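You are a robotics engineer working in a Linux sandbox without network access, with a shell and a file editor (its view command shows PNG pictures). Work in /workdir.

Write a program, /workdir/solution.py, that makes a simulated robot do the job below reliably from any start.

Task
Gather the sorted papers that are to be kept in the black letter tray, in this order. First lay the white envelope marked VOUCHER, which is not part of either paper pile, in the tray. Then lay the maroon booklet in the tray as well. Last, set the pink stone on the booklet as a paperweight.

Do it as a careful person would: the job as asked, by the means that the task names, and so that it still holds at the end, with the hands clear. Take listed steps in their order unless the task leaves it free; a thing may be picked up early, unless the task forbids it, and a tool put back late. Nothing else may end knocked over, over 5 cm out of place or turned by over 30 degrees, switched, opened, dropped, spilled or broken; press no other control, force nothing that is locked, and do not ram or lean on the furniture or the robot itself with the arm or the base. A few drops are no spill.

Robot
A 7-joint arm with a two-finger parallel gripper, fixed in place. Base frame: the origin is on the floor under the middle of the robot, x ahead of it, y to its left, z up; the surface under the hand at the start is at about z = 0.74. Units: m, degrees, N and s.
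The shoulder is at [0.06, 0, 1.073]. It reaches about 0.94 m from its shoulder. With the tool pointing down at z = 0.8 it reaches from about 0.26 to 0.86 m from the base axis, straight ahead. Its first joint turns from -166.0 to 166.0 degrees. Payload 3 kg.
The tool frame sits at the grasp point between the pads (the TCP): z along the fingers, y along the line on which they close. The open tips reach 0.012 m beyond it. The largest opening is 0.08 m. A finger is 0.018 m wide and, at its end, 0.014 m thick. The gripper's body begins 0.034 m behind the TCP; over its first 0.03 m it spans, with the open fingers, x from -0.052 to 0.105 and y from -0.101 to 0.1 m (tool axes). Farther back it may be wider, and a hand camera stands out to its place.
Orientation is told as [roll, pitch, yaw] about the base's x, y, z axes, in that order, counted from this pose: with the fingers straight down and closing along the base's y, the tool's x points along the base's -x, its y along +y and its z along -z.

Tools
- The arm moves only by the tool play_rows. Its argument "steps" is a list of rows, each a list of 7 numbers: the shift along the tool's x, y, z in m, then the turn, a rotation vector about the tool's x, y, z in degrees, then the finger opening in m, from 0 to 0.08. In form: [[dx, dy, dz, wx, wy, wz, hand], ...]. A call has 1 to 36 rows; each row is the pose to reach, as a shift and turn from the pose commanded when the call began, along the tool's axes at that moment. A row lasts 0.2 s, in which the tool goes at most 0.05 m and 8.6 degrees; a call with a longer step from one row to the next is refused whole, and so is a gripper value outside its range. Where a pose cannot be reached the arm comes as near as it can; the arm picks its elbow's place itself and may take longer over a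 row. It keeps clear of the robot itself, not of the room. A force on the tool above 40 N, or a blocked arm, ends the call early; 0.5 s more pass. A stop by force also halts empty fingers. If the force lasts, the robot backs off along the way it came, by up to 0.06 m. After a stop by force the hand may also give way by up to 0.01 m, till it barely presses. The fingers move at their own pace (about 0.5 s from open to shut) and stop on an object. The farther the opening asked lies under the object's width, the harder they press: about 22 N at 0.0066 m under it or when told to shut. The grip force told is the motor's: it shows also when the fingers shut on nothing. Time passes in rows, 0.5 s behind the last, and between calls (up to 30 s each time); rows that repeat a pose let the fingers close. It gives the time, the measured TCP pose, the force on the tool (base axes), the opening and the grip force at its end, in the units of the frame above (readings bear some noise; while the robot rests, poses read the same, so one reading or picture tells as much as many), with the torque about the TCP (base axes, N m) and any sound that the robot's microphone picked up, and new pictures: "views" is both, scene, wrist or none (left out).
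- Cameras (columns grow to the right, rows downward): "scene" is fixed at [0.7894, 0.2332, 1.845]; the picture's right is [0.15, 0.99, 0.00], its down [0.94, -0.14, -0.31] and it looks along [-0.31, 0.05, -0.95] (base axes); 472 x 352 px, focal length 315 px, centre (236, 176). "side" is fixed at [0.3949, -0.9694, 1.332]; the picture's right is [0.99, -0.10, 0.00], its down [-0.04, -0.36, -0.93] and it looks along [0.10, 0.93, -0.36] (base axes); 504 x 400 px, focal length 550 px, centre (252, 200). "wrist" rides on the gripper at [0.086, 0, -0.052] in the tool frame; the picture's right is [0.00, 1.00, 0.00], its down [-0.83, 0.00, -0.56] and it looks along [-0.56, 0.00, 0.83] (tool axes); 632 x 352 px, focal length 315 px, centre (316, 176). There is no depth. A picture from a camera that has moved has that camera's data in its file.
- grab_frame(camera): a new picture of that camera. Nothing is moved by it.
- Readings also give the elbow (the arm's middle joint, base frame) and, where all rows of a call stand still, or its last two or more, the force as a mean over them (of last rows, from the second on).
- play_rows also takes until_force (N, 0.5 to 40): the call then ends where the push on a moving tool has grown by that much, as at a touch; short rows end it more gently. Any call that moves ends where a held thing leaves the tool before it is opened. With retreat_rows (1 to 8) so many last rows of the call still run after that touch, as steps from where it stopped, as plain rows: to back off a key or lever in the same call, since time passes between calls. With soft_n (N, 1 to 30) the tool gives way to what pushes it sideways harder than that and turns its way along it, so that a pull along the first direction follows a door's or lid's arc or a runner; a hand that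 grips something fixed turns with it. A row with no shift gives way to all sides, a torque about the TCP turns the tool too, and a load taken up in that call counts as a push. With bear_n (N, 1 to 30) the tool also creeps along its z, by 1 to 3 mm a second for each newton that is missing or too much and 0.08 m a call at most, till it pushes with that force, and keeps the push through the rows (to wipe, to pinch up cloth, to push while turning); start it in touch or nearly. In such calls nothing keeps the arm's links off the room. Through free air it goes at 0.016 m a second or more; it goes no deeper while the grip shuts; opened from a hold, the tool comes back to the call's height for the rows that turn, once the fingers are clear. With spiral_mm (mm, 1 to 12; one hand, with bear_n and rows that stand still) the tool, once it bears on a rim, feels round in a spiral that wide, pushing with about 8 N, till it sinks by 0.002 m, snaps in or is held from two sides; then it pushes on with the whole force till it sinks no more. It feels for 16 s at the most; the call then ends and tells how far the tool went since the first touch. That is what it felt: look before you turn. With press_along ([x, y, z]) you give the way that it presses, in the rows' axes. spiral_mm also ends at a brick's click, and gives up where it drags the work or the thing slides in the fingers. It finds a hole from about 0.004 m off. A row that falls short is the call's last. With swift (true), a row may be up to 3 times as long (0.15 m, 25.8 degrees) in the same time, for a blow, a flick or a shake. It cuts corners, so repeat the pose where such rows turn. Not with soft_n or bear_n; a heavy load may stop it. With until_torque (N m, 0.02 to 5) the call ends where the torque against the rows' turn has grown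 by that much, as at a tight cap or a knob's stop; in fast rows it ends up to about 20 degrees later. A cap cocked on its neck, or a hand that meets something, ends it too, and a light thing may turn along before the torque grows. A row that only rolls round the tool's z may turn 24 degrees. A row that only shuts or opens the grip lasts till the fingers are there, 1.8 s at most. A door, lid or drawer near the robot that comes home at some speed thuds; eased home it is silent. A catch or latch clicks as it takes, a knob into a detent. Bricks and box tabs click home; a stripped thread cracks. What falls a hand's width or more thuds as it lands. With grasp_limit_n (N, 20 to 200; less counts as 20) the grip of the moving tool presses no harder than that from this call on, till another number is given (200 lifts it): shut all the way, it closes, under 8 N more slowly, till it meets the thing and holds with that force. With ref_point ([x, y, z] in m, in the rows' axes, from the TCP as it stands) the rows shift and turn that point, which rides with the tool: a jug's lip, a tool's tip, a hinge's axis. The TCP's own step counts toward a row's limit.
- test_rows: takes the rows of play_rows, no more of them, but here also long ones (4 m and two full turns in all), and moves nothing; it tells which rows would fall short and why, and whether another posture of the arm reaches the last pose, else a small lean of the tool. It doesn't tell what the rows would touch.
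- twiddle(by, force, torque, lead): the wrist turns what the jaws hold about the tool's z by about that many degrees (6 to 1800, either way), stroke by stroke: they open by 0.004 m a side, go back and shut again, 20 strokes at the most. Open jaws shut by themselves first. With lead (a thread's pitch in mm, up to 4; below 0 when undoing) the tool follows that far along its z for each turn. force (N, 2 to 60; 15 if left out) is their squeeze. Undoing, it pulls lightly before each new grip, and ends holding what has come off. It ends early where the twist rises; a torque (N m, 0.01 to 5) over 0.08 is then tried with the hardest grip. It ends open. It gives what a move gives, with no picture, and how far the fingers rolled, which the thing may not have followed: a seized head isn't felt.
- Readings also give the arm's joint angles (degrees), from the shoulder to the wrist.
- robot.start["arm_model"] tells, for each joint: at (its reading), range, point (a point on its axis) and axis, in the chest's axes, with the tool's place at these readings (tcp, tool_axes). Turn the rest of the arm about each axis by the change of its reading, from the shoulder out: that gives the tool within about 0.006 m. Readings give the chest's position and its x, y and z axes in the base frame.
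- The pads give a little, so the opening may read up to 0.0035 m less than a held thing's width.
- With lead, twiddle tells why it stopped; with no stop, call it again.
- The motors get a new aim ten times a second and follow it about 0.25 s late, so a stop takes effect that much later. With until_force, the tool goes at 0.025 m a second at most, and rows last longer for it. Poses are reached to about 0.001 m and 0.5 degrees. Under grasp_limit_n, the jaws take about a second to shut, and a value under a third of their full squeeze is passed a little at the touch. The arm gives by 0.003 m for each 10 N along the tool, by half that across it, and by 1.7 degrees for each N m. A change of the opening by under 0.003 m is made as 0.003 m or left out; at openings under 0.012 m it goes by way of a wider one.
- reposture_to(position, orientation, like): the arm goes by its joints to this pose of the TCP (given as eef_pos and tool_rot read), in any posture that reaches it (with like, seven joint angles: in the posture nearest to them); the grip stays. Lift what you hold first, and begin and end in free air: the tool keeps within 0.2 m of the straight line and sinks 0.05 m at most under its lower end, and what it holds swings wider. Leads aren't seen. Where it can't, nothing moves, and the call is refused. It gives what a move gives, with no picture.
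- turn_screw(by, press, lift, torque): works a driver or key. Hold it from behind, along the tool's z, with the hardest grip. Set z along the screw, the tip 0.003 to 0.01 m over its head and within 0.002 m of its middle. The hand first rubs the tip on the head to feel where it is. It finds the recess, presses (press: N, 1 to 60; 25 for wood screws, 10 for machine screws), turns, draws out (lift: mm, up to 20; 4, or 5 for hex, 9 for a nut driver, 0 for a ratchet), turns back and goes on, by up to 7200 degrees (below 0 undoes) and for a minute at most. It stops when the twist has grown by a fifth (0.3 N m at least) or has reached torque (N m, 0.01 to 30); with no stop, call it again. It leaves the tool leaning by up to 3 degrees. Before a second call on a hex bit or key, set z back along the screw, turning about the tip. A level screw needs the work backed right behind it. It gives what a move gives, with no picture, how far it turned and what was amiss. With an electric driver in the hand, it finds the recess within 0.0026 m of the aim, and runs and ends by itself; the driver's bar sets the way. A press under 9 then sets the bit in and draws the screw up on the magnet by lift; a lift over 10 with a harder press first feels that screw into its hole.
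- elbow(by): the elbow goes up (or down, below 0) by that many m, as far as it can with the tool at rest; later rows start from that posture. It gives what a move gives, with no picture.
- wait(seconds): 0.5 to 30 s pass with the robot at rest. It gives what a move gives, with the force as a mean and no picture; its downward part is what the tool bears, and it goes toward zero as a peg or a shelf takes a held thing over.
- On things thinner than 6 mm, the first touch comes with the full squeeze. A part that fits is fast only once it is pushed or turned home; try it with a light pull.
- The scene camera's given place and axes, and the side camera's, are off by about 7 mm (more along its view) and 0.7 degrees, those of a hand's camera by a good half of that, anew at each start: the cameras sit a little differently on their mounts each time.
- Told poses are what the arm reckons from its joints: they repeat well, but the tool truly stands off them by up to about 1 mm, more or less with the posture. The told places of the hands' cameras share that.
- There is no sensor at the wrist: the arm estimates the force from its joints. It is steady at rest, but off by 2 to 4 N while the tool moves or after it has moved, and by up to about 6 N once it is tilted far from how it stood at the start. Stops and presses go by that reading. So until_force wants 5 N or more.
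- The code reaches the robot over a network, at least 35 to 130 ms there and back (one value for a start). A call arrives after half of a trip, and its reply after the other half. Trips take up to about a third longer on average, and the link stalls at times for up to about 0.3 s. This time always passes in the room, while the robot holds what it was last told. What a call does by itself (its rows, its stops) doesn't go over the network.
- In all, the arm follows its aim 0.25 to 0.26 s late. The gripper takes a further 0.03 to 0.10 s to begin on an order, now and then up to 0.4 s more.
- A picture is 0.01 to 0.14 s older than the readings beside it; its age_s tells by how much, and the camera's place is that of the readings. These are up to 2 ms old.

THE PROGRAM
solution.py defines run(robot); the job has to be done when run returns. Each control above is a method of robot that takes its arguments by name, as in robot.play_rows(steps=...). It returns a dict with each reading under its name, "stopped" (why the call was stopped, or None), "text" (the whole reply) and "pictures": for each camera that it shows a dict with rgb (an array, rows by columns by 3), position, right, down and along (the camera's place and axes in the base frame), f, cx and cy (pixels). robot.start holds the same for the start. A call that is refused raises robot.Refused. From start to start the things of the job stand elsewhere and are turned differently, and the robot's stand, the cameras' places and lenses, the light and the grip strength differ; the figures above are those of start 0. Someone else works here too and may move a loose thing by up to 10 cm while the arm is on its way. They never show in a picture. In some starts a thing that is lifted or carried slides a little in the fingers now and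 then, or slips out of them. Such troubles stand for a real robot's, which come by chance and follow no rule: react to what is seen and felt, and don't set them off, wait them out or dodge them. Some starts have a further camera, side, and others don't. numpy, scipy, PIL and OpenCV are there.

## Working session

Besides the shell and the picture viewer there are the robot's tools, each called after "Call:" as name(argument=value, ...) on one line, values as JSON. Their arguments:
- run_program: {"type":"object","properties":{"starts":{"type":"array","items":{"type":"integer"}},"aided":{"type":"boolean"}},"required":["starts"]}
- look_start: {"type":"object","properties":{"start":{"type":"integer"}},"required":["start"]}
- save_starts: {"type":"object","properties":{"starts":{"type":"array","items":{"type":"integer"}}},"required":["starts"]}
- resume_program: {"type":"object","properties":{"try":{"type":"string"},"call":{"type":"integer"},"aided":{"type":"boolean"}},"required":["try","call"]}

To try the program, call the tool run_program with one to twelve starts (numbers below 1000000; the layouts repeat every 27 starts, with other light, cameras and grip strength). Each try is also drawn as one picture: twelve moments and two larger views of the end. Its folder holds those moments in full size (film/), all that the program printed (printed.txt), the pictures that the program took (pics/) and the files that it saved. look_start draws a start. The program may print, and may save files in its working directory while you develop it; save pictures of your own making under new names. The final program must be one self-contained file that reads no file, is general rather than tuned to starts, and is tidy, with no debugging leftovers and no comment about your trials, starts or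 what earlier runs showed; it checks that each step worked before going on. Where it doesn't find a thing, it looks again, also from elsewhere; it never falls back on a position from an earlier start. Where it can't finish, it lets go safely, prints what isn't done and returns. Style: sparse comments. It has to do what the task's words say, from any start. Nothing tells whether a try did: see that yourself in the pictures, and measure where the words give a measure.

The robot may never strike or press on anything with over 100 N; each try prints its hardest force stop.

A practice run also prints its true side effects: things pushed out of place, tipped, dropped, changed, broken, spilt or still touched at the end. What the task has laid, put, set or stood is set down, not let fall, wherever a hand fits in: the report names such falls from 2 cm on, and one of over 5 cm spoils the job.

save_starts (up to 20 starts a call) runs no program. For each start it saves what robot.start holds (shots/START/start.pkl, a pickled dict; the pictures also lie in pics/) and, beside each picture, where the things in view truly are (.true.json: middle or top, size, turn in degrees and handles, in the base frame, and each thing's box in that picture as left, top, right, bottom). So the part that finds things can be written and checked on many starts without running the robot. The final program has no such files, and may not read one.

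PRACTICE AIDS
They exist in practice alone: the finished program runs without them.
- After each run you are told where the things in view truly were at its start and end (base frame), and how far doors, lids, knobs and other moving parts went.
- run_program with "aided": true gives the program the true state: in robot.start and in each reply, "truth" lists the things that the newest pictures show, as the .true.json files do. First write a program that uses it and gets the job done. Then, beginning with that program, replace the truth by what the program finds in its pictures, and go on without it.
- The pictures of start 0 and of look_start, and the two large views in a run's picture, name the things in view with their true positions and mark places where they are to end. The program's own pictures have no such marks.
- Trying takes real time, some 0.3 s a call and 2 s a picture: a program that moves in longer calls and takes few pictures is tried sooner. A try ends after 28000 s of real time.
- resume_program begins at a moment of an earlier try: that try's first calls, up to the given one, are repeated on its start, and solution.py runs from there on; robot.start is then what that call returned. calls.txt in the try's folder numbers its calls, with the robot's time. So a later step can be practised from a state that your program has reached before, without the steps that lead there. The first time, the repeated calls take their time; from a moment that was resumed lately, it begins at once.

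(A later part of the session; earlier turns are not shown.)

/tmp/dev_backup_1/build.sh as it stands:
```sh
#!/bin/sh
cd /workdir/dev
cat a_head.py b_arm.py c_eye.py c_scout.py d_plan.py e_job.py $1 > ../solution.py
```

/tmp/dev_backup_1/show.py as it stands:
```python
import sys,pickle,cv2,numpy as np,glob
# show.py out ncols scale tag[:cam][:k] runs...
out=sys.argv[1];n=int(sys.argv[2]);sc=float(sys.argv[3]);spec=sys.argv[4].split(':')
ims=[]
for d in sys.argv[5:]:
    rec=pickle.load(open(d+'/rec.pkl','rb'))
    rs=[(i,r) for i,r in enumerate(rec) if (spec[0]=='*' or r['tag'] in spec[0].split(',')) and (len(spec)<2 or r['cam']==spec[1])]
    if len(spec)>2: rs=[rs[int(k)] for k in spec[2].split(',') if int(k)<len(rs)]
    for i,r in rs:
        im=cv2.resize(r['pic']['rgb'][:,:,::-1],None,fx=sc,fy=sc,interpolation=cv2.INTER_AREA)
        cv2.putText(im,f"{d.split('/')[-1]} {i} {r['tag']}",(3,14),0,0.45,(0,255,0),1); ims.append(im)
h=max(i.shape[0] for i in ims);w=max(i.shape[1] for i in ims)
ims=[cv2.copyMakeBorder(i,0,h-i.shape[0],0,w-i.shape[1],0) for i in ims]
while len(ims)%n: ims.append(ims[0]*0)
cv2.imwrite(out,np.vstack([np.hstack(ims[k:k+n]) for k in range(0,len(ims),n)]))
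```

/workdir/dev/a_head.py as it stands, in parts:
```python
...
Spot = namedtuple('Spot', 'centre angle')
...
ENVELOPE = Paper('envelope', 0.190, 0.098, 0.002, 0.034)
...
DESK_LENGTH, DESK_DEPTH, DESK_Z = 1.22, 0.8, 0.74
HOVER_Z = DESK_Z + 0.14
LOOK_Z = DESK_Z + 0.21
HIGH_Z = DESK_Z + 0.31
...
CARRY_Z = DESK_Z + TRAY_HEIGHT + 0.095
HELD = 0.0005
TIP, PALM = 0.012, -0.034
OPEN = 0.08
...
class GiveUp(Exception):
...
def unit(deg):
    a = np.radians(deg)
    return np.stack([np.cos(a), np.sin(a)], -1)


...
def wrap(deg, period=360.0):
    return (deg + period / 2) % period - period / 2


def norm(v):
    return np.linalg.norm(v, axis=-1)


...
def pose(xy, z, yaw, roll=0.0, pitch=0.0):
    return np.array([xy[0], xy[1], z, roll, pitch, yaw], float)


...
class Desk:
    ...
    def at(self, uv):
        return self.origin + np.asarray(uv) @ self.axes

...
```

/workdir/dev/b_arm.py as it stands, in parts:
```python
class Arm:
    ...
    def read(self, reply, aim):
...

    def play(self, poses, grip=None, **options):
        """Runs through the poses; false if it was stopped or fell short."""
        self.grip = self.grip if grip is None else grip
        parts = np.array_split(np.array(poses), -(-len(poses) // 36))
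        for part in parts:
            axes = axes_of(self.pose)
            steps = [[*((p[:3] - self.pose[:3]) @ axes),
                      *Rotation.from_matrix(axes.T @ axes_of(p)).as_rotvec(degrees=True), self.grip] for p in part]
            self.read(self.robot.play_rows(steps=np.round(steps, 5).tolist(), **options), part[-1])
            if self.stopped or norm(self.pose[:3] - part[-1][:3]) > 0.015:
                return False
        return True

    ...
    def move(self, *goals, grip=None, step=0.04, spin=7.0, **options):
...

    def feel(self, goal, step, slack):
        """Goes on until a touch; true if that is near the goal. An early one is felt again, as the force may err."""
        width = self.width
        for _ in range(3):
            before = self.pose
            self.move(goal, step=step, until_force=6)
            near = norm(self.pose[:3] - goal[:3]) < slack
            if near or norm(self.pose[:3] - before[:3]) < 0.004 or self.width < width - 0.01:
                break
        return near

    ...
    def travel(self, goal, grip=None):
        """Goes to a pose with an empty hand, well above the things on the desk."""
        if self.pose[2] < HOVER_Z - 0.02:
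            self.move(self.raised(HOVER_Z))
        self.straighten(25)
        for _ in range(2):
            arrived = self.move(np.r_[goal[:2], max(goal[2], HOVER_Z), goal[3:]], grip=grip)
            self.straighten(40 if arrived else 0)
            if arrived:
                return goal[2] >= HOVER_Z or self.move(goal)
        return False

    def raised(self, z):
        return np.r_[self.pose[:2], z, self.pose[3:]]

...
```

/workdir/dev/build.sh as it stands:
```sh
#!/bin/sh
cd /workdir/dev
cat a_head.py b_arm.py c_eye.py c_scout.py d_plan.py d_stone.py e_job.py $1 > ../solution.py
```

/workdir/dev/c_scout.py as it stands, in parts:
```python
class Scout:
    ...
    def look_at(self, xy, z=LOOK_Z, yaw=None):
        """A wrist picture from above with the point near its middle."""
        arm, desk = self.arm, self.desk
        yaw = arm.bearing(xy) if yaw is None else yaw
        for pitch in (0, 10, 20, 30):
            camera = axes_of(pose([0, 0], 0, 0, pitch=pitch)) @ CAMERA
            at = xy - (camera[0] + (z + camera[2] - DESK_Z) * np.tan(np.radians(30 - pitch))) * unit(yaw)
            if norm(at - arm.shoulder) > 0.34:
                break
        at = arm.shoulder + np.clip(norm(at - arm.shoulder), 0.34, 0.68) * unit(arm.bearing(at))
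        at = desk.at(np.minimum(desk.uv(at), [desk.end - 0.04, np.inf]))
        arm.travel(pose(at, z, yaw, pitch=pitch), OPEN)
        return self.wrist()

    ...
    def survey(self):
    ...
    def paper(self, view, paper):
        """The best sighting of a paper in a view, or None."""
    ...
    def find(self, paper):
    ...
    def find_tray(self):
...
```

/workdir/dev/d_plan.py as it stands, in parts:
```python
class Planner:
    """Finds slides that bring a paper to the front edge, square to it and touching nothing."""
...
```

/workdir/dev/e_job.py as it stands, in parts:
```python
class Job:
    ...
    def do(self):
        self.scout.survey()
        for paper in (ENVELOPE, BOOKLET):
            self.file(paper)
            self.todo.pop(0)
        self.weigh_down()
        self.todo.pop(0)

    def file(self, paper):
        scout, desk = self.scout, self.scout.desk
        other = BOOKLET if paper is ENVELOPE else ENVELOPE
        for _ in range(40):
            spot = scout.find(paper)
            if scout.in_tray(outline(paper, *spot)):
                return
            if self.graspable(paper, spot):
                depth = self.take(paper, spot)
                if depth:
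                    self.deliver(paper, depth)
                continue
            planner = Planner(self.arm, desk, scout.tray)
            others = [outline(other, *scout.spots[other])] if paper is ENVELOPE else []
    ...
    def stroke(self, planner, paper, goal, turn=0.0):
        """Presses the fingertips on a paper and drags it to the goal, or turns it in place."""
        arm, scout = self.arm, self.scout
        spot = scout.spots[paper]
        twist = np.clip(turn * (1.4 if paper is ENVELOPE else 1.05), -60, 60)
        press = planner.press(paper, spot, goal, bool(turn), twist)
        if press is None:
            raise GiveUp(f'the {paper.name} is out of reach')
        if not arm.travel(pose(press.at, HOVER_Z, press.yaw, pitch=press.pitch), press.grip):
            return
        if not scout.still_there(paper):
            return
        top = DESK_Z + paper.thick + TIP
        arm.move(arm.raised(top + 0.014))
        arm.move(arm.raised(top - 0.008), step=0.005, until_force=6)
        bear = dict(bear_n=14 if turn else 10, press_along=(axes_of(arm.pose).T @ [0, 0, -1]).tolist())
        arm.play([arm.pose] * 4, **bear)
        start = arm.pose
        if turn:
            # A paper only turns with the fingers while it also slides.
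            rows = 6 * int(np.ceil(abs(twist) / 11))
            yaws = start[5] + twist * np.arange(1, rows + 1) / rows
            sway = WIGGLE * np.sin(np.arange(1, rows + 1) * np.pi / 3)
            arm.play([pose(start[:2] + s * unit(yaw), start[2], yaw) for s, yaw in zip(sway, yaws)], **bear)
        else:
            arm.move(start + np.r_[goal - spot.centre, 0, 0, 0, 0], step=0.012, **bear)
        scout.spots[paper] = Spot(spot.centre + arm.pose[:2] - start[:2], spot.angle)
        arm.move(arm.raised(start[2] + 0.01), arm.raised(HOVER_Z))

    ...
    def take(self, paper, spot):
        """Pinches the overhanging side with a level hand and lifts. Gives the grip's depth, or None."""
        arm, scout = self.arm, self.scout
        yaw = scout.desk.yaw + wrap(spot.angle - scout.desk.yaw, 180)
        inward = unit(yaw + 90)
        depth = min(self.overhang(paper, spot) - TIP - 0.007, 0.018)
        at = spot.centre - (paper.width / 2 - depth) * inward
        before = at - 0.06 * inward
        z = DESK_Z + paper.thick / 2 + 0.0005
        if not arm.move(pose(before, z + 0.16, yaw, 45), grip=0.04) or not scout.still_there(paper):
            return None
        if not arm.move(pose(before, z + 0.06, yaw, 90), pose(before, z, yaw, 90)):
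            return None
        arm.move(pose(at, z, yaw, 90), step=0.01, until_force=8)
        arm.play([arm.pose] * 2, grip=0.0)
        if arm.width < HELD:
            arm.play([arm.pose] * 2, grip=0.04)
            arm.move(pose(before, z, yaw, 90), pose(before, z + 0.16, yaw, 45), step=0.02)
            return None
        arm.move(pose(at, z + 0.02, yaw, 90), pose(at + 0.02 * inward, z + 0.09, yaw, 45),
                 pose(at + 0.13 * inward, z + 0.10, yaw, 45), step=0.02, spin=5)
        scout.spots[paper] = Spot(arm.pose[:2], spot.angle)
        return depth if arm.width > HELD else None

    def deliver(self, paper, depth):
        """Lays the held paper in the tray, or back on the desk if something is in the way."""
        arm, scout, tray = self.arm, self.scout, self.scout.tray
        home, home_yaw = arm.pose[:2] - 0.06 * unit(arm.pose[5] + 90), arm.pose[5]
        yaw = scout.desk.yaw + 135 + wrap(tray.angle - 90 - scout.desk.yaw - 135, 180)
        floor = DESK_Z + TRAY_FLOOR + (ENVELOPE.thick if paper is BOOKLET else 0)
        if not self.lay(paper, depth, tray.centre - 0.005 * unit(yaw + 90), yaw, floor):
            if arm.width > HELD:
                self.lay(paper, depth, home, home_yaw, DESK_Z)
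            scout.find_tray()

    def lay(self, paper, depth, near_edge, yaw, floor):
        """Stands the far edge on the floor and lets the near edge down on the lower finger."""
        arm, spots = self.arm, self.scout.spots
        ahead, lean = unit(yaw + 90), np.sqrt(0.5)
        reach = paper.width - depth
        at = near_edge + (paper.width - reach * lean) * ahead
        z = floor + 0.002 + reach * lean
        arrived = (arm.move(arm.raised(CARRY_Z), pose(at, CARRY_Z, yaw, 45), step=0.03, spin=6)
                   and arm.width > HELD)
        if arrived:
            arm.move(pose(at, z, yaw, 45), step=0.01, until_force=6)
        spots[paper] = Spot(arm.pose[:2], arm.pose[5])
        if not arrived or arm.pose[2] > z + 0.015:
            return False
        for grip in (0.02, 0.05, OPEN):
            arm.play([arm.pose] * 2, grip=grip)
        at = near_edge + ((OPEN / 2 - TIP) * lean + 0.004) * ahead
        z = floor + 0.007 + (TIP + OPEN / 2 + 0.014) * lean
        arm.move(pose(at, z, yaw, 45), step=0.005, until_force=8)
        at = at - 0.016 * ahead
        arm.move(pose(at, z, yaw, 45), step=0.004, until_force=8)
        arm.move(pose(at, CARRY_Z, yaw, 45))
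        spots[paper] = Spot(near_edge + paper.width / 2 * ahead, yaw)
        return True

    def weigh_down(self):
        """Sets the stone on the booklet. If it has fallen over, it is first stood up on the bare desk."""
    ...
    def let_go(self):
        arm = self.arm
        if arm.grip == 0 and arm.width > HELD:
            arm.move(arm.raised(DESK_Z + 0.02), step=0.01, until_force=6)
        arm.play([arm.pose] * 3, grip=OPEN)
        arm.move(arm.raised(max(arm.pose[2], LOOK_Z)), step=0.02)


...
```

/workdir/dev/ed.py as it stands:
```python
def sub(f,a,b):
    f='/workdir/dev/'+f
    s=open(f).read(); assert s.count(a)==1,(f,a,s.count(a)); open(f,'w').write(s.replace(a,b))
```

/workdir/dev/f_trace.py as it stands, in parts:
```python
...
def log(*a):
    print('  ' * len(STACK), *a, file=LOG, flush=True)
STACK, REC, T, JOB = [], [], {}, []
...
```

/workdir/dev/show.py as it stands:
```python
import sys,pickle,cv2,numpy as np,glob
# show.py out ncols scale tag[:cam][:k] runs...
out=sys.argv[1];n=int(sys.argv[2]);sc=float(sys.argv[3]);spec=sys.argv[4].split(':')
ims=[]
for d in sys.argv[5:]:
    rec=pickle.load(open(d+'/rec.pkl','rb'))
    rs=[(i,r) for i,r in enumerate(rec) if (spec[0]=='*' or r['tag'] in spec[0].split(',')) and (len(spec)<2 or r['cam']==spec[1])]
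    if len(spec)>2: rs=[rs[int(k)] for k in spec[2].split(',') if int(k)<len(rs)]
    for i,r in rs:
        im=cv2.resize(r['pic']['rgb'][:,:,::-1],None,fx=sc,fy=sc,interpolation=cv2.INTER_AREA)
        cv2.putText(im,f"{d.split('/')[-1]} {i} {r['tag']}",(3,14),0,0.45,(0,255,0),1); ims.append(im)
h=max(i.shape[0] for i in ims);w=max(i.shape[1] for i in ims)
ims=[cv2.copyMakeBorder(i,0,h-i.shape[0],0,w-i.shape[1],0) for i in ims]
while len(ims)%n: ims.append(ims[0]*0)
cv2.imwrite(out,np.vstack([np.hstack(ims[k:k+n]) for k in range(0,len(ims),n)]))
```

```bash
cd /workdir && cat runs/026*/log.txt | cut -c1-500
```

```text
 STOP #5 stopped in row 17: the force on the tool passed its limit at 40 N (the readings are from after the stop); the commanded pose is now the measured one
 now [0.3369, -0.4534, 0.7538, 0.0, 0.0, 71.3] [-0.1 -1.5 -0.9] [0.0, 0.25, -0.04] [ -64.7   32.5    5.1  128.3   -8.1   19.6 -124.1] 69.3
 time: 69.3 | eef_pos: [0.3369, -0.4534, 0.7538] | tool_rot: [0.0, 0.0, 71.3] | contact_force: [-0.1, -1.5, -0.9] | torque: [0.0, 0.25, -0.04] | gripper_width: 0.0799 | grasp_force: 0.0 | joint angles: [-64.7, 32.5, 5.1, 128.3, -8.1, 19.6, -124.1] | elbow: [0.1689, -0.2131, 1.2959] | joints allow a turn about the tool's z of: [290.0, -120.0] | chest position: [-0.0001, -0.0, 1.0729] | chest axes: [[1.0, -0.0001, 0.0], [0.0001, 1.0, 0.0], [0.0, 0.0, 1.0]] | stops so far: 1, the hardest at 40 N | 
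 now [0.3362, -0.452, 0.7535, 0.0, 0.0, 58.3] [-0.7 -7.5 13.9] [0.12, 0.33, 0.15] [ -62.3   32.3    3.   128.7   -5.6   18.9 -112.7] 79.4
 now [0.3354, -0.4522, 0.7535, 0.0, 0.0, 74.3] [-2.2 -6.5 12.1] [0.1, 0.07, -0.05] [ -66.4   32.4    6.3  128.7  -11.3   19.1 -124.5] 89.6
 STOP #20 stopped in row 11: the force on the tool passed its limit at 40 N (the readings are from after the stop); the commanded pose is now the measured one
 now [0.3402, -0.443, 0.7539, 0.0, 0.0, 64.0] [0.4 0.3 1.6] [-0.12, 0.18, -0.08] [ -64.    31.8    5.2  129.7   -8.6   18.7 -115.4] 96.9
 time: 96.9 | eef_pos: [0.3402, -0.443, 0.7539] | tool_rot: [0.0, 0.0, 64.0] | contact_force: [0.4, 0.3, 1.6] | torque: [-0.12, 0.18, -0.08] | gripper_width: 0.0799 | grasp_force: 0.1 | joint angles: [-64.0, 31.8, 5.2, 129.7, -8.6, 18.7, -115.4] | elbow: [0.17, -0.209, 1.2979] | joints allow a turn about the tool's z of: [280.0, -130.0] | chest position: [-0.0001, -0.0, 1.0729] | chest axes: [[1.0, 0.0, 0.0], [0.0, 1.0, 0.0], [0.0, 0.0, 1.0]] | stops so far: 2, the hardest at 40 N | stopped in r
 now [0.3361, -0.452, 0.7535, 0.0, 0.0, 74.3] [-1.2 -4.4 12.3] [-0.24, 0.29, -0.05] [ -67.2   32.5    7.1  128.7  -12.7   19.1 -123.3] 106.9
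 now [0.3356, -0.4504, 0.7535, 0.0, 0.0, 58.3] [-4.6 -2.4 13.1] [-0.18, -0.05, 0.1] [ -64.3   32.2    4.7  129.    -8.9   18.9 -110.3] 117.2
 now [0.3354, -0.451, 0.7533, 0.0, 0.0, 74.3] [ 0.2 -6.  11.4] [-0.04, 0.27, 0.0] [ -68.5   32.5    8.1  128.8  -14.1   19.2 -122.4] 127.3
 now [0.3357, -0.452, 0.7535, 0.0, 0.0, 58.3] [-2.3 -4.1 10.8] [-0.04, 0.21, 0.08] [ -65.5   32.4    5.6  128.7  -10.3   19.  -109.4] 137.5
 noalong [0.3361, -0.4512, 0.7536, 0.0, 0.0, 74.3] [-1.2 -6.1 12.1] [0.13, 0.05, 0.0] [ -69.4   32.7    9.   128.6  -15.4   19.3 -121.6] 147.7
 noalong [0.3349, -0.4506, 0.7536, 0.0, 0.0, 58.3] [-1.7 -6.1 11.8] [0.11, 0.33, 0.06] [ -66.4   32.3    6.3  129.   -11.6   18.9 -108.6] 157.8
 noalong [0.3356, -0.4526, 0.7535, 0.0, 0.0, 74.3] [-1.5 -4.1 12.6] [-0.1, 0.15, -0.11] [ -70.3   32.8    9.6  128.4  -16.5   19.6 -120.8] 168.0
 noalong [0.3351, -0.4524, 0.7535, 0.0, 0.0, 58.3] [-2.8 -6.2 14.1] [0.0, 0.25, 0.01] [ -67.2   32.5    7.   128.7  -12.6   19.2 -108. ] 178.1
 noalong [0.3364, -0.4515, 0.7535, 0.0, 0.0, 74.3] [-0.4 -7.2 10.2] [0.24, 0.24, -0.02] [ -70.9   32.9   10.3  128.5  -17.5   19.6 -120.1] 188.2
 noalong [0.3354, -0.4521, 0.7533, 0.0, 0.0, 58.3] [-3.5 -5.8 13.2] [0.04, -0.01, 0.12] [ -67.8   32.6    7.5  128.6  -13.5   19.2 -107.2] 198.3
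 noalong [0.3363, -0.451, 0.7534, 0.0, 0.0, 74.3] [-1.7 -5.9 12.7] [0.06, 0.09, -0.05] [ -71.3   32.9   10.6  128.6  -18.5   19.5 -119.3] 208.4
 noalong [0.3359, -0.4509, 0.7535, 0.0, 0.0, 58.3] [-2.5 -3.3 11.6] [-0.09, 0.09, 0.18] [ -68.4   32.6    8.1  128.7  -14.2   19.3 -106.6] 218.6
 10 [0.3351, -0.4508, 0.7536, 0.0, 0.0, 74.3] [ 0.3 -1.9  9.1] [-0.29, 0.14, -0.08] [ -72.3   32.9   11.3  128.6  -18.9   19.8 -119.4] 228.7
 10 [0.3359, -0.4507, 0.7537, 0.0, 0.0, 58.3] [-1.2 -3.2  6.7] [-0.12, 0.1, 0.05] [ -69.    32.6    8.6  128.7  -14.7   19.4 -106.3] 238.8
 10 [0.3352, -0.4509, 0.7534, 0.0, 0.0, 74.3] [-1.  -4.   8.2] [0.03, 0.18, 0.09] [ -72.5   32.9   11.5  128.5  -19.5   19.8 -118.7] 249.0
 10 [0.3356, -0.4511, 0.7533, 0.0, 0.0, 58.3] [-2.1 -4.5  7.9] [0.05, 0.23, 0.06] [ -69.2   32.6    8.7  128.7  -15.3   19.4 -105.7] 259.2
 10 [0.3352, -0.4508, 0.7536, 0.0, 0.0, 74.3] [-0.5 -3.   8.6] [-0.18, 0.04, -0.04] [ -72.8   33.    11.8  128.5  -20.    19.8 -118.4] 269.4
 10 [0.3357, -0.4505, 0.7533, 0.0, 0.0, 58.3] [-1.9 -4.1  7.3] [-0.03, 0.01, 0.01] [ -69.6   32.6    9.1  128.7  -15.6   19.4 -105.4] 279.5
 10 [0.3354, -0.4512, 0.7535, 0.0, 0.0, 74.3] [-0.3 -3.1  7.3] [-0.18, 0.28, -0.12] [ -73.    33.    11.8  128.5  -20.4   19.8 -117.9] 289.7
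 10 [0.3355, -0.4508, 0.7533, 0.0, 0.0, 58.3] [-2.3 -2.8  7.6] [-0.1, 0.1, -0.06] [ -70.    32.7    9.4  128.7  -16.    19.4 -105.3] 299.9
 slow [0.3365, -0.4518, 0.7533, 0.0, 0.0, 74.3] [-1.1 -4.  13.5] [-0.08, 0.17, -0.12] [ -73.2   33.2   12.2  128.2  -20.5   19.9 -117.7] 309.9
 slow [0.3354, -0.4528, 0.7531, 0.0, 0.0, 58.3] [-2.2 -6.1 14.5] [-0.01, 0.36, 0.17] [ -70.    32.8    9.3  128.5  -16.5   19.3 -105.1] 320.1
 slow [0.336, -0.4524, 0.753, 0.0, 0.0, 74.3] [-1.2 -4.1 12.5] [-0.32, 0.15, -0.08] [ -73.    33.2   11.9  128.3  -21.2   19.6 -117.1] 330.3
 slow [0.3357, -0.453, 0.7527, 0.0, 0.0, 58.3] [-4.9 -7.3 13.8] [-0.29, -0.05, 0.14] [ -70.1   32.9    9.3  128.7  -16.7   18.6 -104.9] 340.5
 STOP #145 stopped in row 9: the force on the tool passed its limit at 44 N (the readings are from after the stop); the commanded pose is now the measured one
 slow [0.3385, -0.4489, 0.7524, -0.1, -0.1, 69.2] [ 0.7 -1.1 -0.8] [-0.01, 0.14, -0.04] [ -72.8   33.2   12.1  128.3  -19.1   20.  -113.8] 347.5
 time: 347.5 | eef_pos: [0.3385, -0.4489, 0.7524] | tool_rot: [-0.1, -0.1, 69.2] | contact_force: [0.7, -1.1, -0.8] | torque: [-0.01, 0.14, -0.04] | gripper_width: 0.0799 | grasp_force: 0.0 | joint angles: [-72.8, 33.2, 12.1, 128.3, -19.1, 20.0, -113.8] | elbow: [0.148, -0.2249, 1.2931] | joints allow a turn about the tool's z of: [290.0, -120.0] | chest position: [-0.0, 0.0002, 1.0729] | chest axes: [[1.0, -0.0002, -0.0001], [0.0002, 1.0, -0.0003], [0.0001, 0.0003, 1.0]] | stops so far: 3, the 
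 STOP #150 stopped in row 7: the force on the tool passed its limit at 40 N (the readings are from after the stop); the commanded pose is now the measured one
 slow [0.3412, -0.441, 0.7524, 0.0, -0.2, 64.9] [-0.5 -0.1 -0.8] [-0.07, 0.11, -0.16] [ -71.2   32.6   11.3  129.3  -18.1   19.5 -109.4] 354.1
 time: 354.1 | eef_pos: [0.3412, -0.441, 0.7524] | tool_rot: [0.0, -0.2, 64.9] | contact_force: [-0.5, -0.1, -0.8] | torque: [-0.07, 0.11, -0.16] | gripper_width: 0.0799 | grasp_force: 0.0 | joint angles: [-71.2, 32.6, 11.3, 129.3, -18.1, 19.5, -109.4] | elbow: [0.152, -0.2209, 1.2949] | joints allow a turn about the tool's z of: [280.0, -130.0] | chest position: [-0.0002, -0.0, 1.0729] | chest axes: [[1.0, 0.0, 0.0], [0.0, 1.0, 0.0], [0.0, 0.0, 1.0]] | stops so far: 4, the hardest at 44 N | sto
 STOP #155 stopped in row 8: the force on the tool passed its limit at 40 N (the readings are from after the stop); the commanded pose is now the measured one
 slow [0.3406, -0.4422, 0.7529, -0.1, 0.0, 68.3] [-0.6  0.7  1.2] [-0.21, -0.09, -0.05] [ -72.    32.7   11.8  129.3  -19.1   19.4 -112.2] 360.8
 time: 360.8 | eef_pos: [0.3406, -0.4422, 0.7529] | tool_rot: [-0.1, 0.0, 68.3] | contact_force: [-0.6, 0.7, 1.2] | torque: [-0.21, -0.09, -0.05] | gripper_width: 0.0799 | grasp_force: 0.0 | joint angles: [-72.0, 32.7, 11.8, 129.3, -19.1, 19.4, -112.2] | elbow: [0.15, -0.2219, 1.2951] | joints allow a turn about the tool's z of: [290.0, -120.0] | chest position: [-0.0003, 0.0002, 1.0729] | chest axes: [[1.0, 0.0, 0.0002], [0.0, 1.0, -0.0002], [-0.0002, 0.0002, 1.0]] | stops so far: 5, the hardes
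 STOP #158 stopped in row 5: the force on the tool passed its limit at 40 N (the readings are from after the stop); the commanded pose is now the measured one
 STOP #160 stopped in row 4: the force on the tool passed its limit at 40 N (the readings are from after the stop); the commanded pose is now the measured one
 slow [0.3385, -0.4434, 0.7521, 0.1, 0.2, 66.1] [-1.4 -0.7 -0.9] [-0.18, 0.0, -0.08] [ -71.4   32.7   11.1  129.3  -18.8   19.4 -110.4] 366.6
 time: 366.6 | eef_pos: [0.3385, -0.4434, 0.7521] | tool_rot: [0.1, 0.2, 66.1] | contact_force: [-1.4, -0.7, -0.9] | torque: [-0.18, 0.0, -0.08] | gripper_width: 0.0799 | grasp_force: 0.1 | joint angles: [-71.4, 32.7, 11.1, 129.3, -18.8, 19.4, -110.4] | elbow: [0.1511, -0.2211, 1.2951] | joints allow a turn about the tool's z of: [280.0, -130.0] | chest position: [-0.0001, -0.0, 1.0729] | chest axes: [[1.0, 0.0, 0.0001], [0.0, 1.0, 0.0], [-0.0001, 0.0, 1.0]] | stops so far: 7, the hardest at 44 
```

```bash
cd /workdir && cat > dev/x_bear.py <<'E'

def do(self):
    JOB.append(self)
    arm, scout = self.arm, self.scout
    scout.survey()
    home = scout.desk.at([0.5, 0.16])
    for name, bear, per, amp, rate in VARIANTS:
        res = []
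        for k in range(10):
            spot = scout.find(PAPER)
            planner = Planner(arm, scout.desk, scout.tray)
            if norm(spot.centre - home) > 0.03:
                self.stroke(planner, PAPER, home); spot = scout.find(PAPER)
            twist = 55 * (-1) ** k
            press = planner.press(PAPER, spot, spot.centre, True, twist)
            arm.travel(pose(press.at, HOVER_Z, press.yaw), press.grip)
            top = DESK_Z + PAPER.thick + TIP
            arm.move(arm.raised(top + 0.014))
            arm.move(arm.raised(top - 0.008), step=0.005, until_force=6)
            arm.play([arm.pose] * 4, bear_n=bear)
            start = arm.pose
            rows = per * int(np.ceil(abs(twist) / rate / per))
            yaws = start[5] + twist * np.arange(1, rows + 1) / rows
            sway = amp * np.sin(np.arange(1, rows + 1) * 2 * np.pi / per)
            arm.play([pose(start[:2] + s * unit(yaw), start[2], yaw) for s, yaw in zip(sway, yaws)], bear_n=bear)
            stopped, done = arm.stopped, arm.pose[5] - start[5]
            arm.move(arm.raised(start[2] + 0.01), arm.raised(HOVER_Z))
            got = wrap(scout.find(PAPER).angle - spot.angle, 180)
            res.append(('S' if stopped else '') + '%.2f' % (got / (done + 1e-3)))
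        print(name, bear, per, amp, rate, res, flush=True)
Job.do = do
PAPER = ENVELOPE
VARIANTS = [('now', 14, 6, .015, 1.85), ('b10', 10, 6, .015, 1.85), ('b7', 7, 6, .015, 1.85), ('p8', 12, 8, .015, 1.75), ('a10', 12, 6, .010, 1.85), ('p4', 12, 4, .010, 1.85)]
E
dev/build.sh "f_trace.py x_bear.py"
```

```text
(no output)
```

Call:
run_program(starts=[76,68], aided=true)

```text
start 76: the program ran to its end; ended at 1525 s after 790 calls; force stops 3, the hardest at 40 N; side effects: none; picture: runs/027_start76/film.png
truly, at the start (base frame, m): voucher envelope middle [0.363, -0.401, 0.741], turned -24.0 degrees; letter tray top [0.444, 0.048, 0.744], turned -69.0 degrees; maroon booklet middle [0.495, -0.252, 0.742], turned 89.0 degrees; rose quartz stone middle [0.698, 0.307, 0.803], turned -85.0 degrees; letter tray middle [0.444, 0.048, 0.773], turned -69.0 degrees; note sheet middle [0.678, 0.137, 0.74], its own corners [[0.63, 0.213, 0.74], [0.589, 0.122, 0.74], [0.726, 0.061, 0.74], [0.767, 0.152, 0.74]], 100% lying open
truly, at the end (base frame, m): voucher envelope middle [0.413, -0.513, 0.741], turned -56.0 degrees; letter tray top [0.444, 0.048, 0.744], turned -69.0 degrees; maroon booklet middle [0.495, -0.252, 0.742], turned 89.0 degrees; rose quartz stone middle [0.698, 0.307, 0.803], turned -85.0 degrees; green highlighter cap middle [0.711, -0.545, 0.847], turned -163.0 degrees; black pen middle [0.719, -0.554, 0.803], turned 170.0 degrees; teal marker cap middle [0.747, -0.528, 0.857], turned -164.0 degrees; black pen middle [0.727, -0.566, 0.8], turned 151.0 degrees; blue pen middle [0.737, -0.572, 0.801], turned 152.0 degrees; speckled pen cup middle [0.736, -0.559, 0.79], turned -90.0 degrees; black pen middle [0.747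, -0.564, 0.8], turned 144.0 degrees
truly, parts that move: button of the front black pen slides from 0 (shut) to 6 (open) mm: -0 at the start, -0 to -0 on the way, -0 at the end
now 14 6 0.015 1.85 ['0.53', '0.58', '0.53', '0.55', '0.53', '0.58', 'S0.57', '0.53', '0.52', '0.50']
b10 10 6 0.015 1.85 ['S0.45', '0.44', '0.44', '0.45', '0.42', '0.44', '0.42', '0.43', '0.50', '0.48']
b7 7 6 0.015 1.85 ['0.37', '0.35', '0.36', '0.39', '0.37', '0.38', '0.39', '0.33', '0.34', '0.35']
p8 12 8 0.015 1.75 ['0.53', '0.53', 'S0.52', '0.54', '0.52', '0.51', '0.51', '0.55', '0.52', '0.53']
a10 12 6 0.01 1.85 ['0.53', '0.45', '0.50', '0.53', '0.49', '0.46', '0.51', '0.47', '0.49', '0.48']
p4 12 4 0.01 1.85 ['0.54', '0.53', '0.55', '0.52', '0.53', '0.52', '0.57', '0.55', '0.52', '0.49']

start 68: the program ran to its end; ended at 1480 s after 848 calls; force stops 4, the hardest at 40 N; side effects: none; picture: runs/027_start68/film.png
truly, at the start (base frame, m): voucher envelope middle [0.59, -0.024, 0.741], turned 146.0 degrees; letter tray top [0.383, 0.326, 0.744], turned -123.0 degrees; maroon booklet middle [0.677, 0.157, 0.742], turned 21.0 degrees; rose quartz stone middle [0.348, 0.782, 0.803], turned -40.0 degrees
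truly, at the end (base frame, m): voucher envelope middle [0.774, -0.03, 0.741], turned 128.0 degrees; letter tray top [0.383, 0.326, 0.744], turned -123.0 degrees; maroon booklet middle [0.68, 0.164, 0.742], turned 22.0 degrees; rose quartz stone middle [0.348, 0.782, 0.803], turned -40.0 degrees; green highlighter cap middle [0.959, 0.188, 0.847], turned -118.0 degrees; black pen middle [0.971, 0.188, 0.803], turned -145.0 degrees; teal marker cap middle [0.972, 0.226, 0.857], turned -119.0 degrees; black pen middle [0.985, 0.184, 0.8], turned -164.0 degrees; blue pen middle [0.997, 0.187, 0.801], turned -163.0 degrees; speckled pen cup middle [0.986, 0.196, 0.79], turned -45.0 degrees; black pen middle [0.998, 0.2, 0.8], turned -171.0 degrees; brown paper bag middle [0.958, -0.35, 0.885]
truly, parts that move: button of the front black pen slides from 0 (shut) to 6 (open) mm: -0 at the start, -0 to -0 on the way, -0 at the end; button of the side black pen slides from 0 (shut) to 6 (open) mm: -0 at the start, -0 to -0 on the way, -0 at the end; button of the rear black pen slides from 0 (shut) to 6 (open) mm: -0 at the start, -0 to -0 on the way, -0 at the end; button of the blue pen slides from 0 (shut) to 6 (open) mm: -0 at the start, -0 to -0 on the way, -0 at the end
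now 14 6 0.015 1.85 ['0.54', '0.51', '0.51', '0.48', '0.52', '0.54', 'S0.48', '0.50', '0.52', '0.51']
b10 10 6 0.015 1.85 ['0.45', '0.44', '0.44', '0.44', '0.42', '0.41', '0.44', '0.40', '0.43', '0.41']
b7 7 6 0.015 1.85 ['0.34', '0.34', '0.36', '0.38', '0.38', '0.36', '0.39', 'S0.34', '0.36', '0.36']
p8 12 8 0.015 1.75 ['0.55', '0.47', '0.54', '0.54', 'S0.50', '0.52', '0.56', '0.53', '0.53', '0.50']
a10 12 6 0.01 1.85 ['0.50', '0.47', '0.51', '0.50', '0.52', '0.50', '0.49', '0.47', '0.49', '0.48']
p4 12 4 0.01 1.85 ['S0.56', '0.54', '0.55', '0.55', '0.52', '0.58', '0.57', '0.54', '0.54', '0.53']
```

```bash
cd /workdir && cat > dev/q.py <<'E'
import glob,re,numpy as np
R={'envelope':[], 'booklet':[]}
for f in sorted(glob.glob('/workdir/runs/01[24]_*/log.txt')+glob.glob('/workdir/runs/024_*/log.txt')):
    L=open(f).read().split('\n'); last={}
    pend=None
    for l in L:
        t=l.strip()
        if t.startswith('STOP'): pend=None
        m=re.match(r'find (\w+) -> \[.*?\] (\S+) err',t)
        if m:
            if pend and pend[0]==m[1]:
                d=(float(m[2])-last[m[1]]+90)%180-90; tw=np.clip(pend[1]*(1.4 if m[1]=='envelope' else 1.05),-60,60)
                R[m[1]].append((abs(tw),d/tw))
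            pend=None; last[m[1]]=float(m[2])
        m=re.match(r'stroke +(\w+) \[.*\] (\S+)',t)
        if m: pend=(m[1],float(m[2]))
for k,v in R.items():
    v=np.array(v)
    for a,b in((0,25),(25,50),(50,61)):
        s=v[(v[:,0]>a)&(v[:,0]<=b),1]; print(k,a,b,len(s),np.percentile(s,[0,10,50,90,100]).round(2))
E
python3 dev/q.py
```

```text
envelope 0 25 19 [0.46 0.53 0.62 0.68 0.72]
envelope 25 50 9 [0.47 0.47 0.57 0.62 0.64]
envelope 50 61 28 [-0.02  0.5   0.6   0.67  0.72]
booklet 0 25 8 [0.82 0.85 0.94 0.97 0.97]
booklet 25 50 23 [0.87 0.91 0.93 0.97 0.98]
booklet 50 61 12 [0.9  0.9  0.93 0.95 0.97]
```

```bash
cd /workdir/dev && python3 jumps.py 'runs/024_*' 2>&1 | head; python3 - <<'E'
from ed import sub
sub('b_arm.py','def feel(self, goal, step, slack):','def feel(self, goal, step, slack, force=6):')
sub('b_arm.py','self.move(goal, step=step, until_force=6)','self.move(goal, step=step, until_force=force)')
sub('b_arm.py','''        """Goes to a pose with an empty hand, well above the things on the desk."""''','''        """Goes to a pose by a way well above the things on the desk."""''')
sub('c_scout.py','arm.travel(pose(at, z, yaw, pitch=pitch), OPEN)','arm.travel(pose(at, z, yaw, pitch=pitch), None if arm.holding else OPEN)')
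sub('b_arm.py','''    def play(self, poses''','''    @property
    def holding(self):
        return self.grip == 0 and self.width > HELD

    def play(self, poses''')
sub('e_job.py','''        for _ in range(40):
            spot = scout.find(paper)
''','''        for attempt in range(1, 41):
            if attempt % 6 == 0:
                scout.find_tray()
                if paper is ENVELOPE:
                    scout.find(other)
            spot = scout.find(paper)
''')
sub('e_job.py','(1.4 if paper is ENVELOPE else 1.05)','(1.65 if paper is ENVELOPE else 1.07)')
sub('e_job.py','''        arm.move(arm.raised(top - 0.008), step=0.005, until_force=6)
''','''        arm.feel(arm.raised(top - 0.008), 0.005, 0.012)
''')
sub('e_job.py','''        arm.move(pose(at, z, yaw, 90), step=0.01, until_force=8)
        arm.play([arm.pose] * 2, grip=0.0)
        if arm.width < HELD:
''','''        arm.feel(pose(at, z, yaw, 90), 0.01, 0.003, 8)
        depth -= (at - arm.pose[:2]) @ inward
        arm.play([arm.pose] * 2, grip=0.0)
        if not arm.holding:
''')
sub('e_job.py','return depth if arm.width > HELD else None','return depth if arm.holding else None')
sub('e_job.py','''        arm, scout, tray = self.arm, self.scout, self.scout.tray
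        home, home_yaw = arm.pose[:2] - 0.06 * unit(arm.pose[5] + 90), arm.pose[5]
''','''        arm, scout = self.arm, self.scout
        home, home_yaw = arm.pose[:2] - 0.06 * unit(arm.pose[5] + 90), arm.pose[5]
        arm.move(arm.raised(LOOK_Z), step=0.03)
        tray = scout.find_tray()
''')
sub('e_job.py','''        if not self.lay(paper, depth, tray.centre - 0.005 * unit(yaw + 90), yaw, floor):
            if arm.width > HELD:
                self.lay(paper, depth, home, home_yaw, DESK_Z)
            scout.find_tray()
''','''        if not self.lay(paper, depth, tray.centre - 0.005 * unit(yaw + 90), yaw, floor) and arm.holding:
            self.lay(paper, depth, home, home_yaw, DESK_Z)
        if arm.holding:
            raise GiveUp(f'the {paper.name} could not be laid down')
''')
sub('e_job.py','''        arrived = (arm.move(arm.raised(CARRY_Z), pose(at, CARRY_Z, yaw, 45), step=0.03, spin=6)
                   and arm.width > HELD)
        if arrived:
            arm.move(pose(at, z, yaw, 45), step=0.01, until_force=6)
        spots[paper] = Spot(arm.pose[:2], arm.pose[5])
        if not arrived or arm.pose[2] > z + 0.015:
            return False
''','''        arrived = (arm.move(arm.raised(max(arm.pose[2], LOOK_Z)), pose(at, LOOK_Z, yaw, 45), arm_down, step=0.03, spin=6)
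                   and arm.holding and arm.feel(pose(at, z, yaw, 45), 0.01, 0.015))
        spots[paper] = Spot(arm.pose[:2], arm.pose[5])
        if not arrived:
            return False
'''.replace('arm_down','pose(at, CARRY_Z, yaw, 45)'))
sub('e_job.py','''        arm.move(pose(at, z, yaw, 45), step=0.005, until_force=8)
        at = at - 0.016 * ahead
        arm.move(pose(at, z, yaw, 45), step=0.004, until_force=8)
''','''        arm.feel(pose(at, z, yaw, 45), 0.005, 0.004, 8)
        at = at - 0.016 * ahead
        arm.feel(pose(at, z, yaw, 45), 0.004, 0.004, 8)
''')
sub('e_job.py','''        self.weigh_down()
        self.todo.pop(0)
''','''        self.weigh_down()
        self.todo.pop(0)
        self.arm.move(self.arm.raised(HIGH_Z))
''')
sub('e_job.py','if arm.grip == 0 and arm.width > HELD:','if arm.holding:')
E
sed -i 's/log(.feel., r,/(self.robot.n - n > 1 or not r or "stone" in STACK[-1]) and log("feel", r,/' f_trace.py; ./build.sh f_trace.py
```

```text
(no output)
```

Call:
run_program(starts=[77,78,79,80,81,82], aided=true)

```text
start 77: the program ran to its end; ended at 359 s after 205 calls; force stops 0; side effects: none; picture: runs/028_start77/film.png
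truly, at the start (base frame, m): voucher envelope middle [0.753, -0.145, 0.741], turned -10.0 degrees; letter tray top [0.482, 0.269, 0.744], turned -48.0 degrees; maroon booklet middle [0.627, 0.056, 0.742], turned 139.0 degrees; rose quartz stone middle [0.312, 0.746, 0.803], turned -40.0 degrees; letter tray middle [0.482, 0.269, 0.772], turned -48.0 degrees
truly, at the end (base frame, m): voucher envelope middle [0.451, 0.24, 0.745], turned 132.0 degrees; letter tray top [0.482, 0.269, 0.744], turned -48.0 degrees; maroon booklet middle [0.445, 0.237, 0.747], turned 41.0 degrees; rose quartz stone middle [0.444, 0.235, 0.778], turned -58.0 degrees; letter tray middle [0.482, 0.269, 0.772], turned -48.0 degrees; green highlighter cap middle [0.923, 0.153, 0.847], turned -118.0 degrees
truly, parts that move: button of the front black pen slides from 0 (shut) to 6 (open) mm: -0 at the start, -0 to -0 on the way, -0 at the end; button of the rear black pen slides from 0 (shut) to 6 (open) mm: -0 at the start, -0 to -0 on the way, -0 at the end; button of the side black pen slides from 0 (shut) to 6 (open) mm: -0 at the start, -0 to -0 on the way, -0 at the end; button of the blue pen slides from 0 (shut) to 6 (open) mm: -0 at the start, -0 to -0 on the way, -0 at the end; top pages of the notebook turns from 0 (shut) to 178 (open) degrees: -0 at the start, -0 to -0 on the way, -0 at the end; closet side desk drawer slides from 0 (shut) to 300 (open) mm: 0 at the start, 0 to 0 on the way, 0 at the end; near louvred closet door turns from 0 (shut) to 75 (open) degrees: 0 at the start, 0 to 0 on the way, 0 at the end

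start 78: the program ran to its end; ended at 252 s after 191 calls; force stops 0; side effects: none; picture: runs/028_start78/film.png
truly, at the start (base frame, m): voucher envelope middle [0.697, -0.109, 0.741], turned -64.0 degrees; letter tray top [0.393, 0.328, 0.744], turned -58.0 degrees; maroon booklet middle [0.766, 0.063, 0.742], turned -131.0 degrees; rose quartz stone middle [0.383, 0.746, 0.803], turned -40.0 degrees
truly, at the end (base frame, m): voucher envelope middle [0.356, 0.307, 0.745], turned 122.0 degrees; letter tray top [0.393, 0.328, 0.744], turned -58.0 degrees; maroon booklet middle [0.349, 0.305, 0.747], turned 32.0 degrees; rose quartz stone middle [0.348, 0.303, 0.778], turned -60.0 degrees; letter tray middle [0.393, 0.328, 0.772], turned -58.0 degrees; note sheet middle [0.489, 0.612, 0.74], its own corners [[0.401, 0.632, 0.74], [0.437, 0.538, 0.74], [0.577, 0.592, 0.74], [0.541, 0.685, 0.74]], 100% lying open
truly, parts that move: button of the front black pen slides from 0 (shut) to 6 (open) mm: -0 at the start, -0 to -0 on the way, -0 at the end; button of the rear black pen slides from 0 (shut) to 6 (open) mm: -0 at the start, -0 to -0 on the way, -0 at the end; button of the side black pen slides from 0 (shut) to 6 (open) mm: -0 at the start, -0 to -0 on the way, -0 at the end; button of the blue pen slides from 0 (shut) to 6 (open) mm: -0 at the start, -0 to -0 on the way, -0 at the end; top pages of the notebook turns from 0 (shut) to 178 (open) degrees: -0 at the start, -0 to -0 on the way, -0 at the end; near louvred closet door turns from 0 (shut) to 75 (open) degrees: 0 at the start, 0 to 0 on the way, 0 at the end

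start 79: the program ran to its end; ended at 246 s after 147 calls; force stops 0; side effects: none; picture: runs/028_start79/film.png
truly, at the start (base frame, m): voucher envelope middle [0.801, -0.172, 0.741], turned 130.0 degrees; letter tray top [0.348, 0.303, 0.744], turned -84.0 degrees; maroon booklet middle [0.589, 0.054, 0.742], turned 42.0 degrees; rose quartz stone middle [0.348, 0.711, 0.803], turned -40.0 degrees; letter tray middle [0.348, 0.303, 0.772], turned -84.0 degrees; note sheet middle [0.454, 0.576, 0.74], its own corners [[0.366, 0.596, 0.74], [0.402, 0.503, 0.74], [0.542, 0.557, 0.74], [0.506, 0.65, 0.74]], 100% lying open
truly, at the end (base frame, m): voucher envelope middle [0.304, 0.3, 0.745], turned -84.0 degrees; letter tray top [0.348, 0.303, 0.744], turned -84.0 degrees; maroon booklet middle [0.295, 0.3, 0.747], turned -174.0 degrees; rose quartz stone middle [0.296, 0.298, 0.778], turned 1.0 degrees; letter tray middle [0.348, 0.303, 0.772], turned -84.0 degrees; note sheet middle [0.454, 0.576, 0.74], its own corners [[0.366, 0.596, 0.74], [0.402, 0.503, 0.74], [0.542, 0.557, 0.74], [0.506, 0.65, 0.74]], 100% lying open
truly, parts that move: button of the front black pen slides from 0 (shut) to 6 (open) mm: -0 at the start, -0 to -0 on the way, -0 at the end; button of the side black pen slides from 0 (shut) to 6 (open) mm: -0 at the start, -0 to -0 on the way, -0 at the end; button of the rear black pen slides from 0 (shut) to 6 (open) mm: -0 at the start, -0 to -0 on the way, -0 at the end; button of the blue pen slides from 0 (shut) to 6 (open) mm: -0 at the start, -0 to -0 on the way, -0 at the end; top pages of the notebook turns from 0 (shut) to 178 (open) degrees: -0 at the start, -0 to -0 on the way, -0 at the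 end; near louvred closet door turns from 0 (shut) to 75 (open) degrees: 0 at the start, 0 to 0 on the way, 0 at the end

start 80: the program ran to its end; ended at 313 s after 203 calls; force stops 0; side effects: none; picture: runs/028_start80/film.png
truly, at the start (base frame, m): voucher envelope middle [0.853, -0.084, 0.741], turned 137.0 degrees; letter tray top [0.411, 0.252, 0.744], turned -147.0 degrees; maroon booklet middle [0.704, 0.112, 0.742], turned 116.0 degrees; rose quartz stone middle [0.383, 0.746, 0.803], turned -40.0 degrees
truly, at the end (base frame, m): voucher envelope middle [0.387, 0.294, 0.745], turned -149.0 degrees; letter tray top [0.411, 0.252, 0.744], turned -147.0 degrees; maroon booklet middle [0.382, 0.299, 0.747], turned 122.0 degrees; rose quartz stone middle [0.38, 0.298, 0.778], turned -50.0 degrees; letter tray middle [0.411, 0.252, 0.772], turned -147.0 degrees; note sheet middle [0.489, 0.612, 0.74], its own corners [[0.401, 0.631, 0.74], [0.437, 0.538, 0.74], [0.577, 0.592, 0.74], [0.541, 0.685, 0.74]], 100% lying open
truly, parts that move: button of the front black pen slides from 0 (shut) to 6 (open) mm: -0 at the start, -0 to -0 on the way, -0 at the end; button of the side black pen slides from 0 (shut) to 6 (open) mm: -0 at the start, -0 to -0 on the way, -0 at the end; button of the rear black pen slides from 0 (shut) to 6 (open) mm: -0 at the start, -0 to -0 on the way, -0 at the end; button of the blue pen slides from 0 (shut) to 6 (open) mm: -0 at the start, -0 to -0 on the way, -0 at the end; top pages of the notebook turns from 0 (shut) to 178 (open) degrees: -0 at the start, -0 to -0 on the way, -0 at the end; near louvred closet door turns from 0 (shut) to 75 (open) degrees: 0 at the start, 0 to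 0 on the way, 0 at the end

start 81: the program ran to its end; ended at 334 s after 270 calls; force stops 0; side effects: none; picture: runs/028_start81/film.png
truly, at the start (base frame, m): voucher envelope middle [0.741, -0.017, 0.741], turned -117.0 degrees; letter tray top [0.332, 0.426, 0.744], turned -42.0 degrees; maroon booklet middle [0.624, 0.16, 0.742], turned -107.0 degrees; rose quartz stone middle [0.277, 0.782, 0.803], turned -40.0 degrees
truly, at the end (base frame, m): voucher envelope middle [0.303, 0.395, 0.745], turned 138.0 degrees; letter tray top [0.332, 0.426, 0.744], turned -42.0 degrees; maroon booklet middle [0.296, 0.391, 0.747], turned 48.0 degrees; rose quartz stone middle [0.295, 0.39, 0.778], turned -40.0 degrees; letter tray middle [0.332, 0.426, 0.772], turned -42.0 degrees; note sheet middle [0.383, 0.647, 0.74], its own corners [[0.295, 0.667, 0.74], [0.331, 0.573, 0.74], [0.471, 0.627, 0.74], [0.435, 0.721, 0.74]], 100% lying open
truly, parts that move: button of the front black pen slides from 0 (shut) to 6 (open) mm: -0 at the start, -0 to -0 on the way, -0 at the end; button of the side black pen slides from 0 (shut) to 6 (open) mm: -0 at the start, -0 to -0 on the way, -0 at the end; button of the rear black pen slides from 0 (shut) to 6 (open) mm: -0 at the start, -0 to -0 on the way, -0 at the end; button of the blue pen slides from 0 (shut) to 6 (open) mm: -0 at the start, -0 to -0 on the way, -0 at the end; top pages of the notebook turns from 0 (shut) to 178 (open) degrees: -0 at the start, -0 to -0 on the way, -0 at the end; near louvred closet door turns from 0 (shut) to 75 (open) degrees: 0 at the start, 0 to 0 on the way, 0 at the end

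start 82: the program ran to its end; ended at 346 s after 207 calls; force stops 0; side effects: none; picture: runs/028_start82/film.png
truly, at the start (base frame, m): voucher envelope middle [0.796, 0.036, 0.741], turned 151.0 degrees; letter tray top [0.276, 0.371, 0.744], turned -135.0 degrees; maroon booklet middle [0.61, 0.151, 0.742], turned 126.0 degrees; rose quartz stone middle [0.312, 0.817, 0.803], turned -40.0 degrees
truly, at the end (base frame, m): voucher envelope middle [0.241, 0.404, 0.745], turned -135.0 degrees; letter tray top [0.276, 0.371, 0.744], turned -135.0 degrees; maroon booklet middle [0.236, 0.41, 0.747], turned 135.0 degrees; rose quartz stone middle [0.235, 0.408, 0.778], turned -40.0 degrees; letter tray middle [0.276, 0.371, 0.772], turned -135.0 degrees; note sheet middle [0.418, 0.683, 0.74], its own corners [[0.33, 0.702, 0.74], [0.366, 0.609, 0.74], [0.506, 0.663, 0.74], [0.47, 0.756, 0.74]], 100% lying open
truly, parts that move: button of the front black pen slides from 0 (shut) to 6 (open) mm: -0 at the start, -0 to -0 on the way, -0 at the end; button of the side black pen slides from 0 (shut) to 6 (open) mm: -0 at the start, -0 to -0 on the way, -0 at the end; button of the blue pen slides from 0 (shut) to 6 (open) mm: -0 at the start, -0 to -0 on the way, -0 at the end; top pages of the notebook turns from 0 (shut) to 178 (open) degrees: -0 at the start, -0 to -0 on the way, -0 at the end; near louvred closet door turns from 0 (shut) to 75 (open) degrees: 0 at the start, 0 to 0 on the way, 0 at the end
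```

```bash
cd /workdir && cat > dev/sum.py <<'E'
import sys,glob,re,numpy as np
for d in sorted(glob.glob(sys.argv[1]),key=lambda d:(d.split('_')[0],int(d.split('start')[-1]))):
    L=[l.strip() for l in open(d+'/log.txt')]; errs=[]; out=[]; cal=False; tray=[]
    for t in L:
        if t.startswith('calibrate'): cal=True
        m=re.search(r'err \[(.*)\] (\S+) pics (\d+)',t)
        if m and cal:
            e=np.array(m[1].split(),float)
            if t.startswith('find '):
                errs.append([np.linalg.norm(e),abs(float(m[2]))])
                if int(m[3])>5 or errs[-1][0]>4: out.append(t)
            elif t.startswith('find_tray'): tray.append(f'{np.linalg.norm(e):.0f}/{float(m[2]):.0f}')
            elif np.linalg.norm(e)>3 or int(m[3])>5: out.append(t)
        if t.startswith(('STOP','SOUND','still_there','let_go','~ tray','drag','feel False')) or '-> None w' in t or '-> False' in t or re.search('calls [23]',t): out.append(t[:75])
    print(d.split('/')[-1],'strokes',sum(l.startswith('stroke') for l in L),'maxerr',np.max(errs,0).round(1) if errs else '','tray',*tray,''.join('\n     '+re.sub(' +',' ',o) for o in out), open(d+'/printed.txt').read().strip()[:300])
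E
python3 dev/sum.py 'runs/028_*'; python3 dev/show.py /tmp/a.png 4 0.5 find_tray:wrist runs/028_start77 runs/028_start79 runs/028_start80
```

```text
028_start77 strokes 9 maxerr [1.7 0.6] tray 5/0 5/-0 5/0 5/0 5/0 5/-0 5/0 
     STOP #169 stopped in row 5: the held thing left the tool; the commanded pos
     carry_stone [ 0.446 0.237 0.775 0. -5. 41.255] -> False w 0.0 q [ 
     move_stone [-0.355 0.456] foot 0.774 tilt 0 -> False w 0.0796 q [ 91. 56. 
028_start78 strokes 5 maxerr [1.8 0.6] tray 1/-0 3/0 3/0 1/-1  
028_start79 strokes 5 maxerr [1.7 0.4] tray 1/0 1/0 2/0 1/0  
028_start80 strokes 10 maxerr [2.2 0.8] tray 3/-2 3/-1 4/-1 3/-2 4/-1 3/-1  
028_start81 strokes 9 maxerr [2.4 0.6] tray 4/0 3/0 4/0 4/0 3/-0  
028_start82 strokes 8 maxerr [2.1 0.5] tray 3/-0 3/-0 4/-0 2/-0 2/-0 3/-0 4/0 
     feel False [ 0. 1. 70.] calls 2 [ 0.1 1.6 -4.6] False
     carry_stone [ 0.236 0.41 0.776 0. 35. 232.805] -> False w 0.
     move_stone [-0.404 0.456] foot 0.775 tilt 0 -> False w 0.0799 q [ 89. 5 
```

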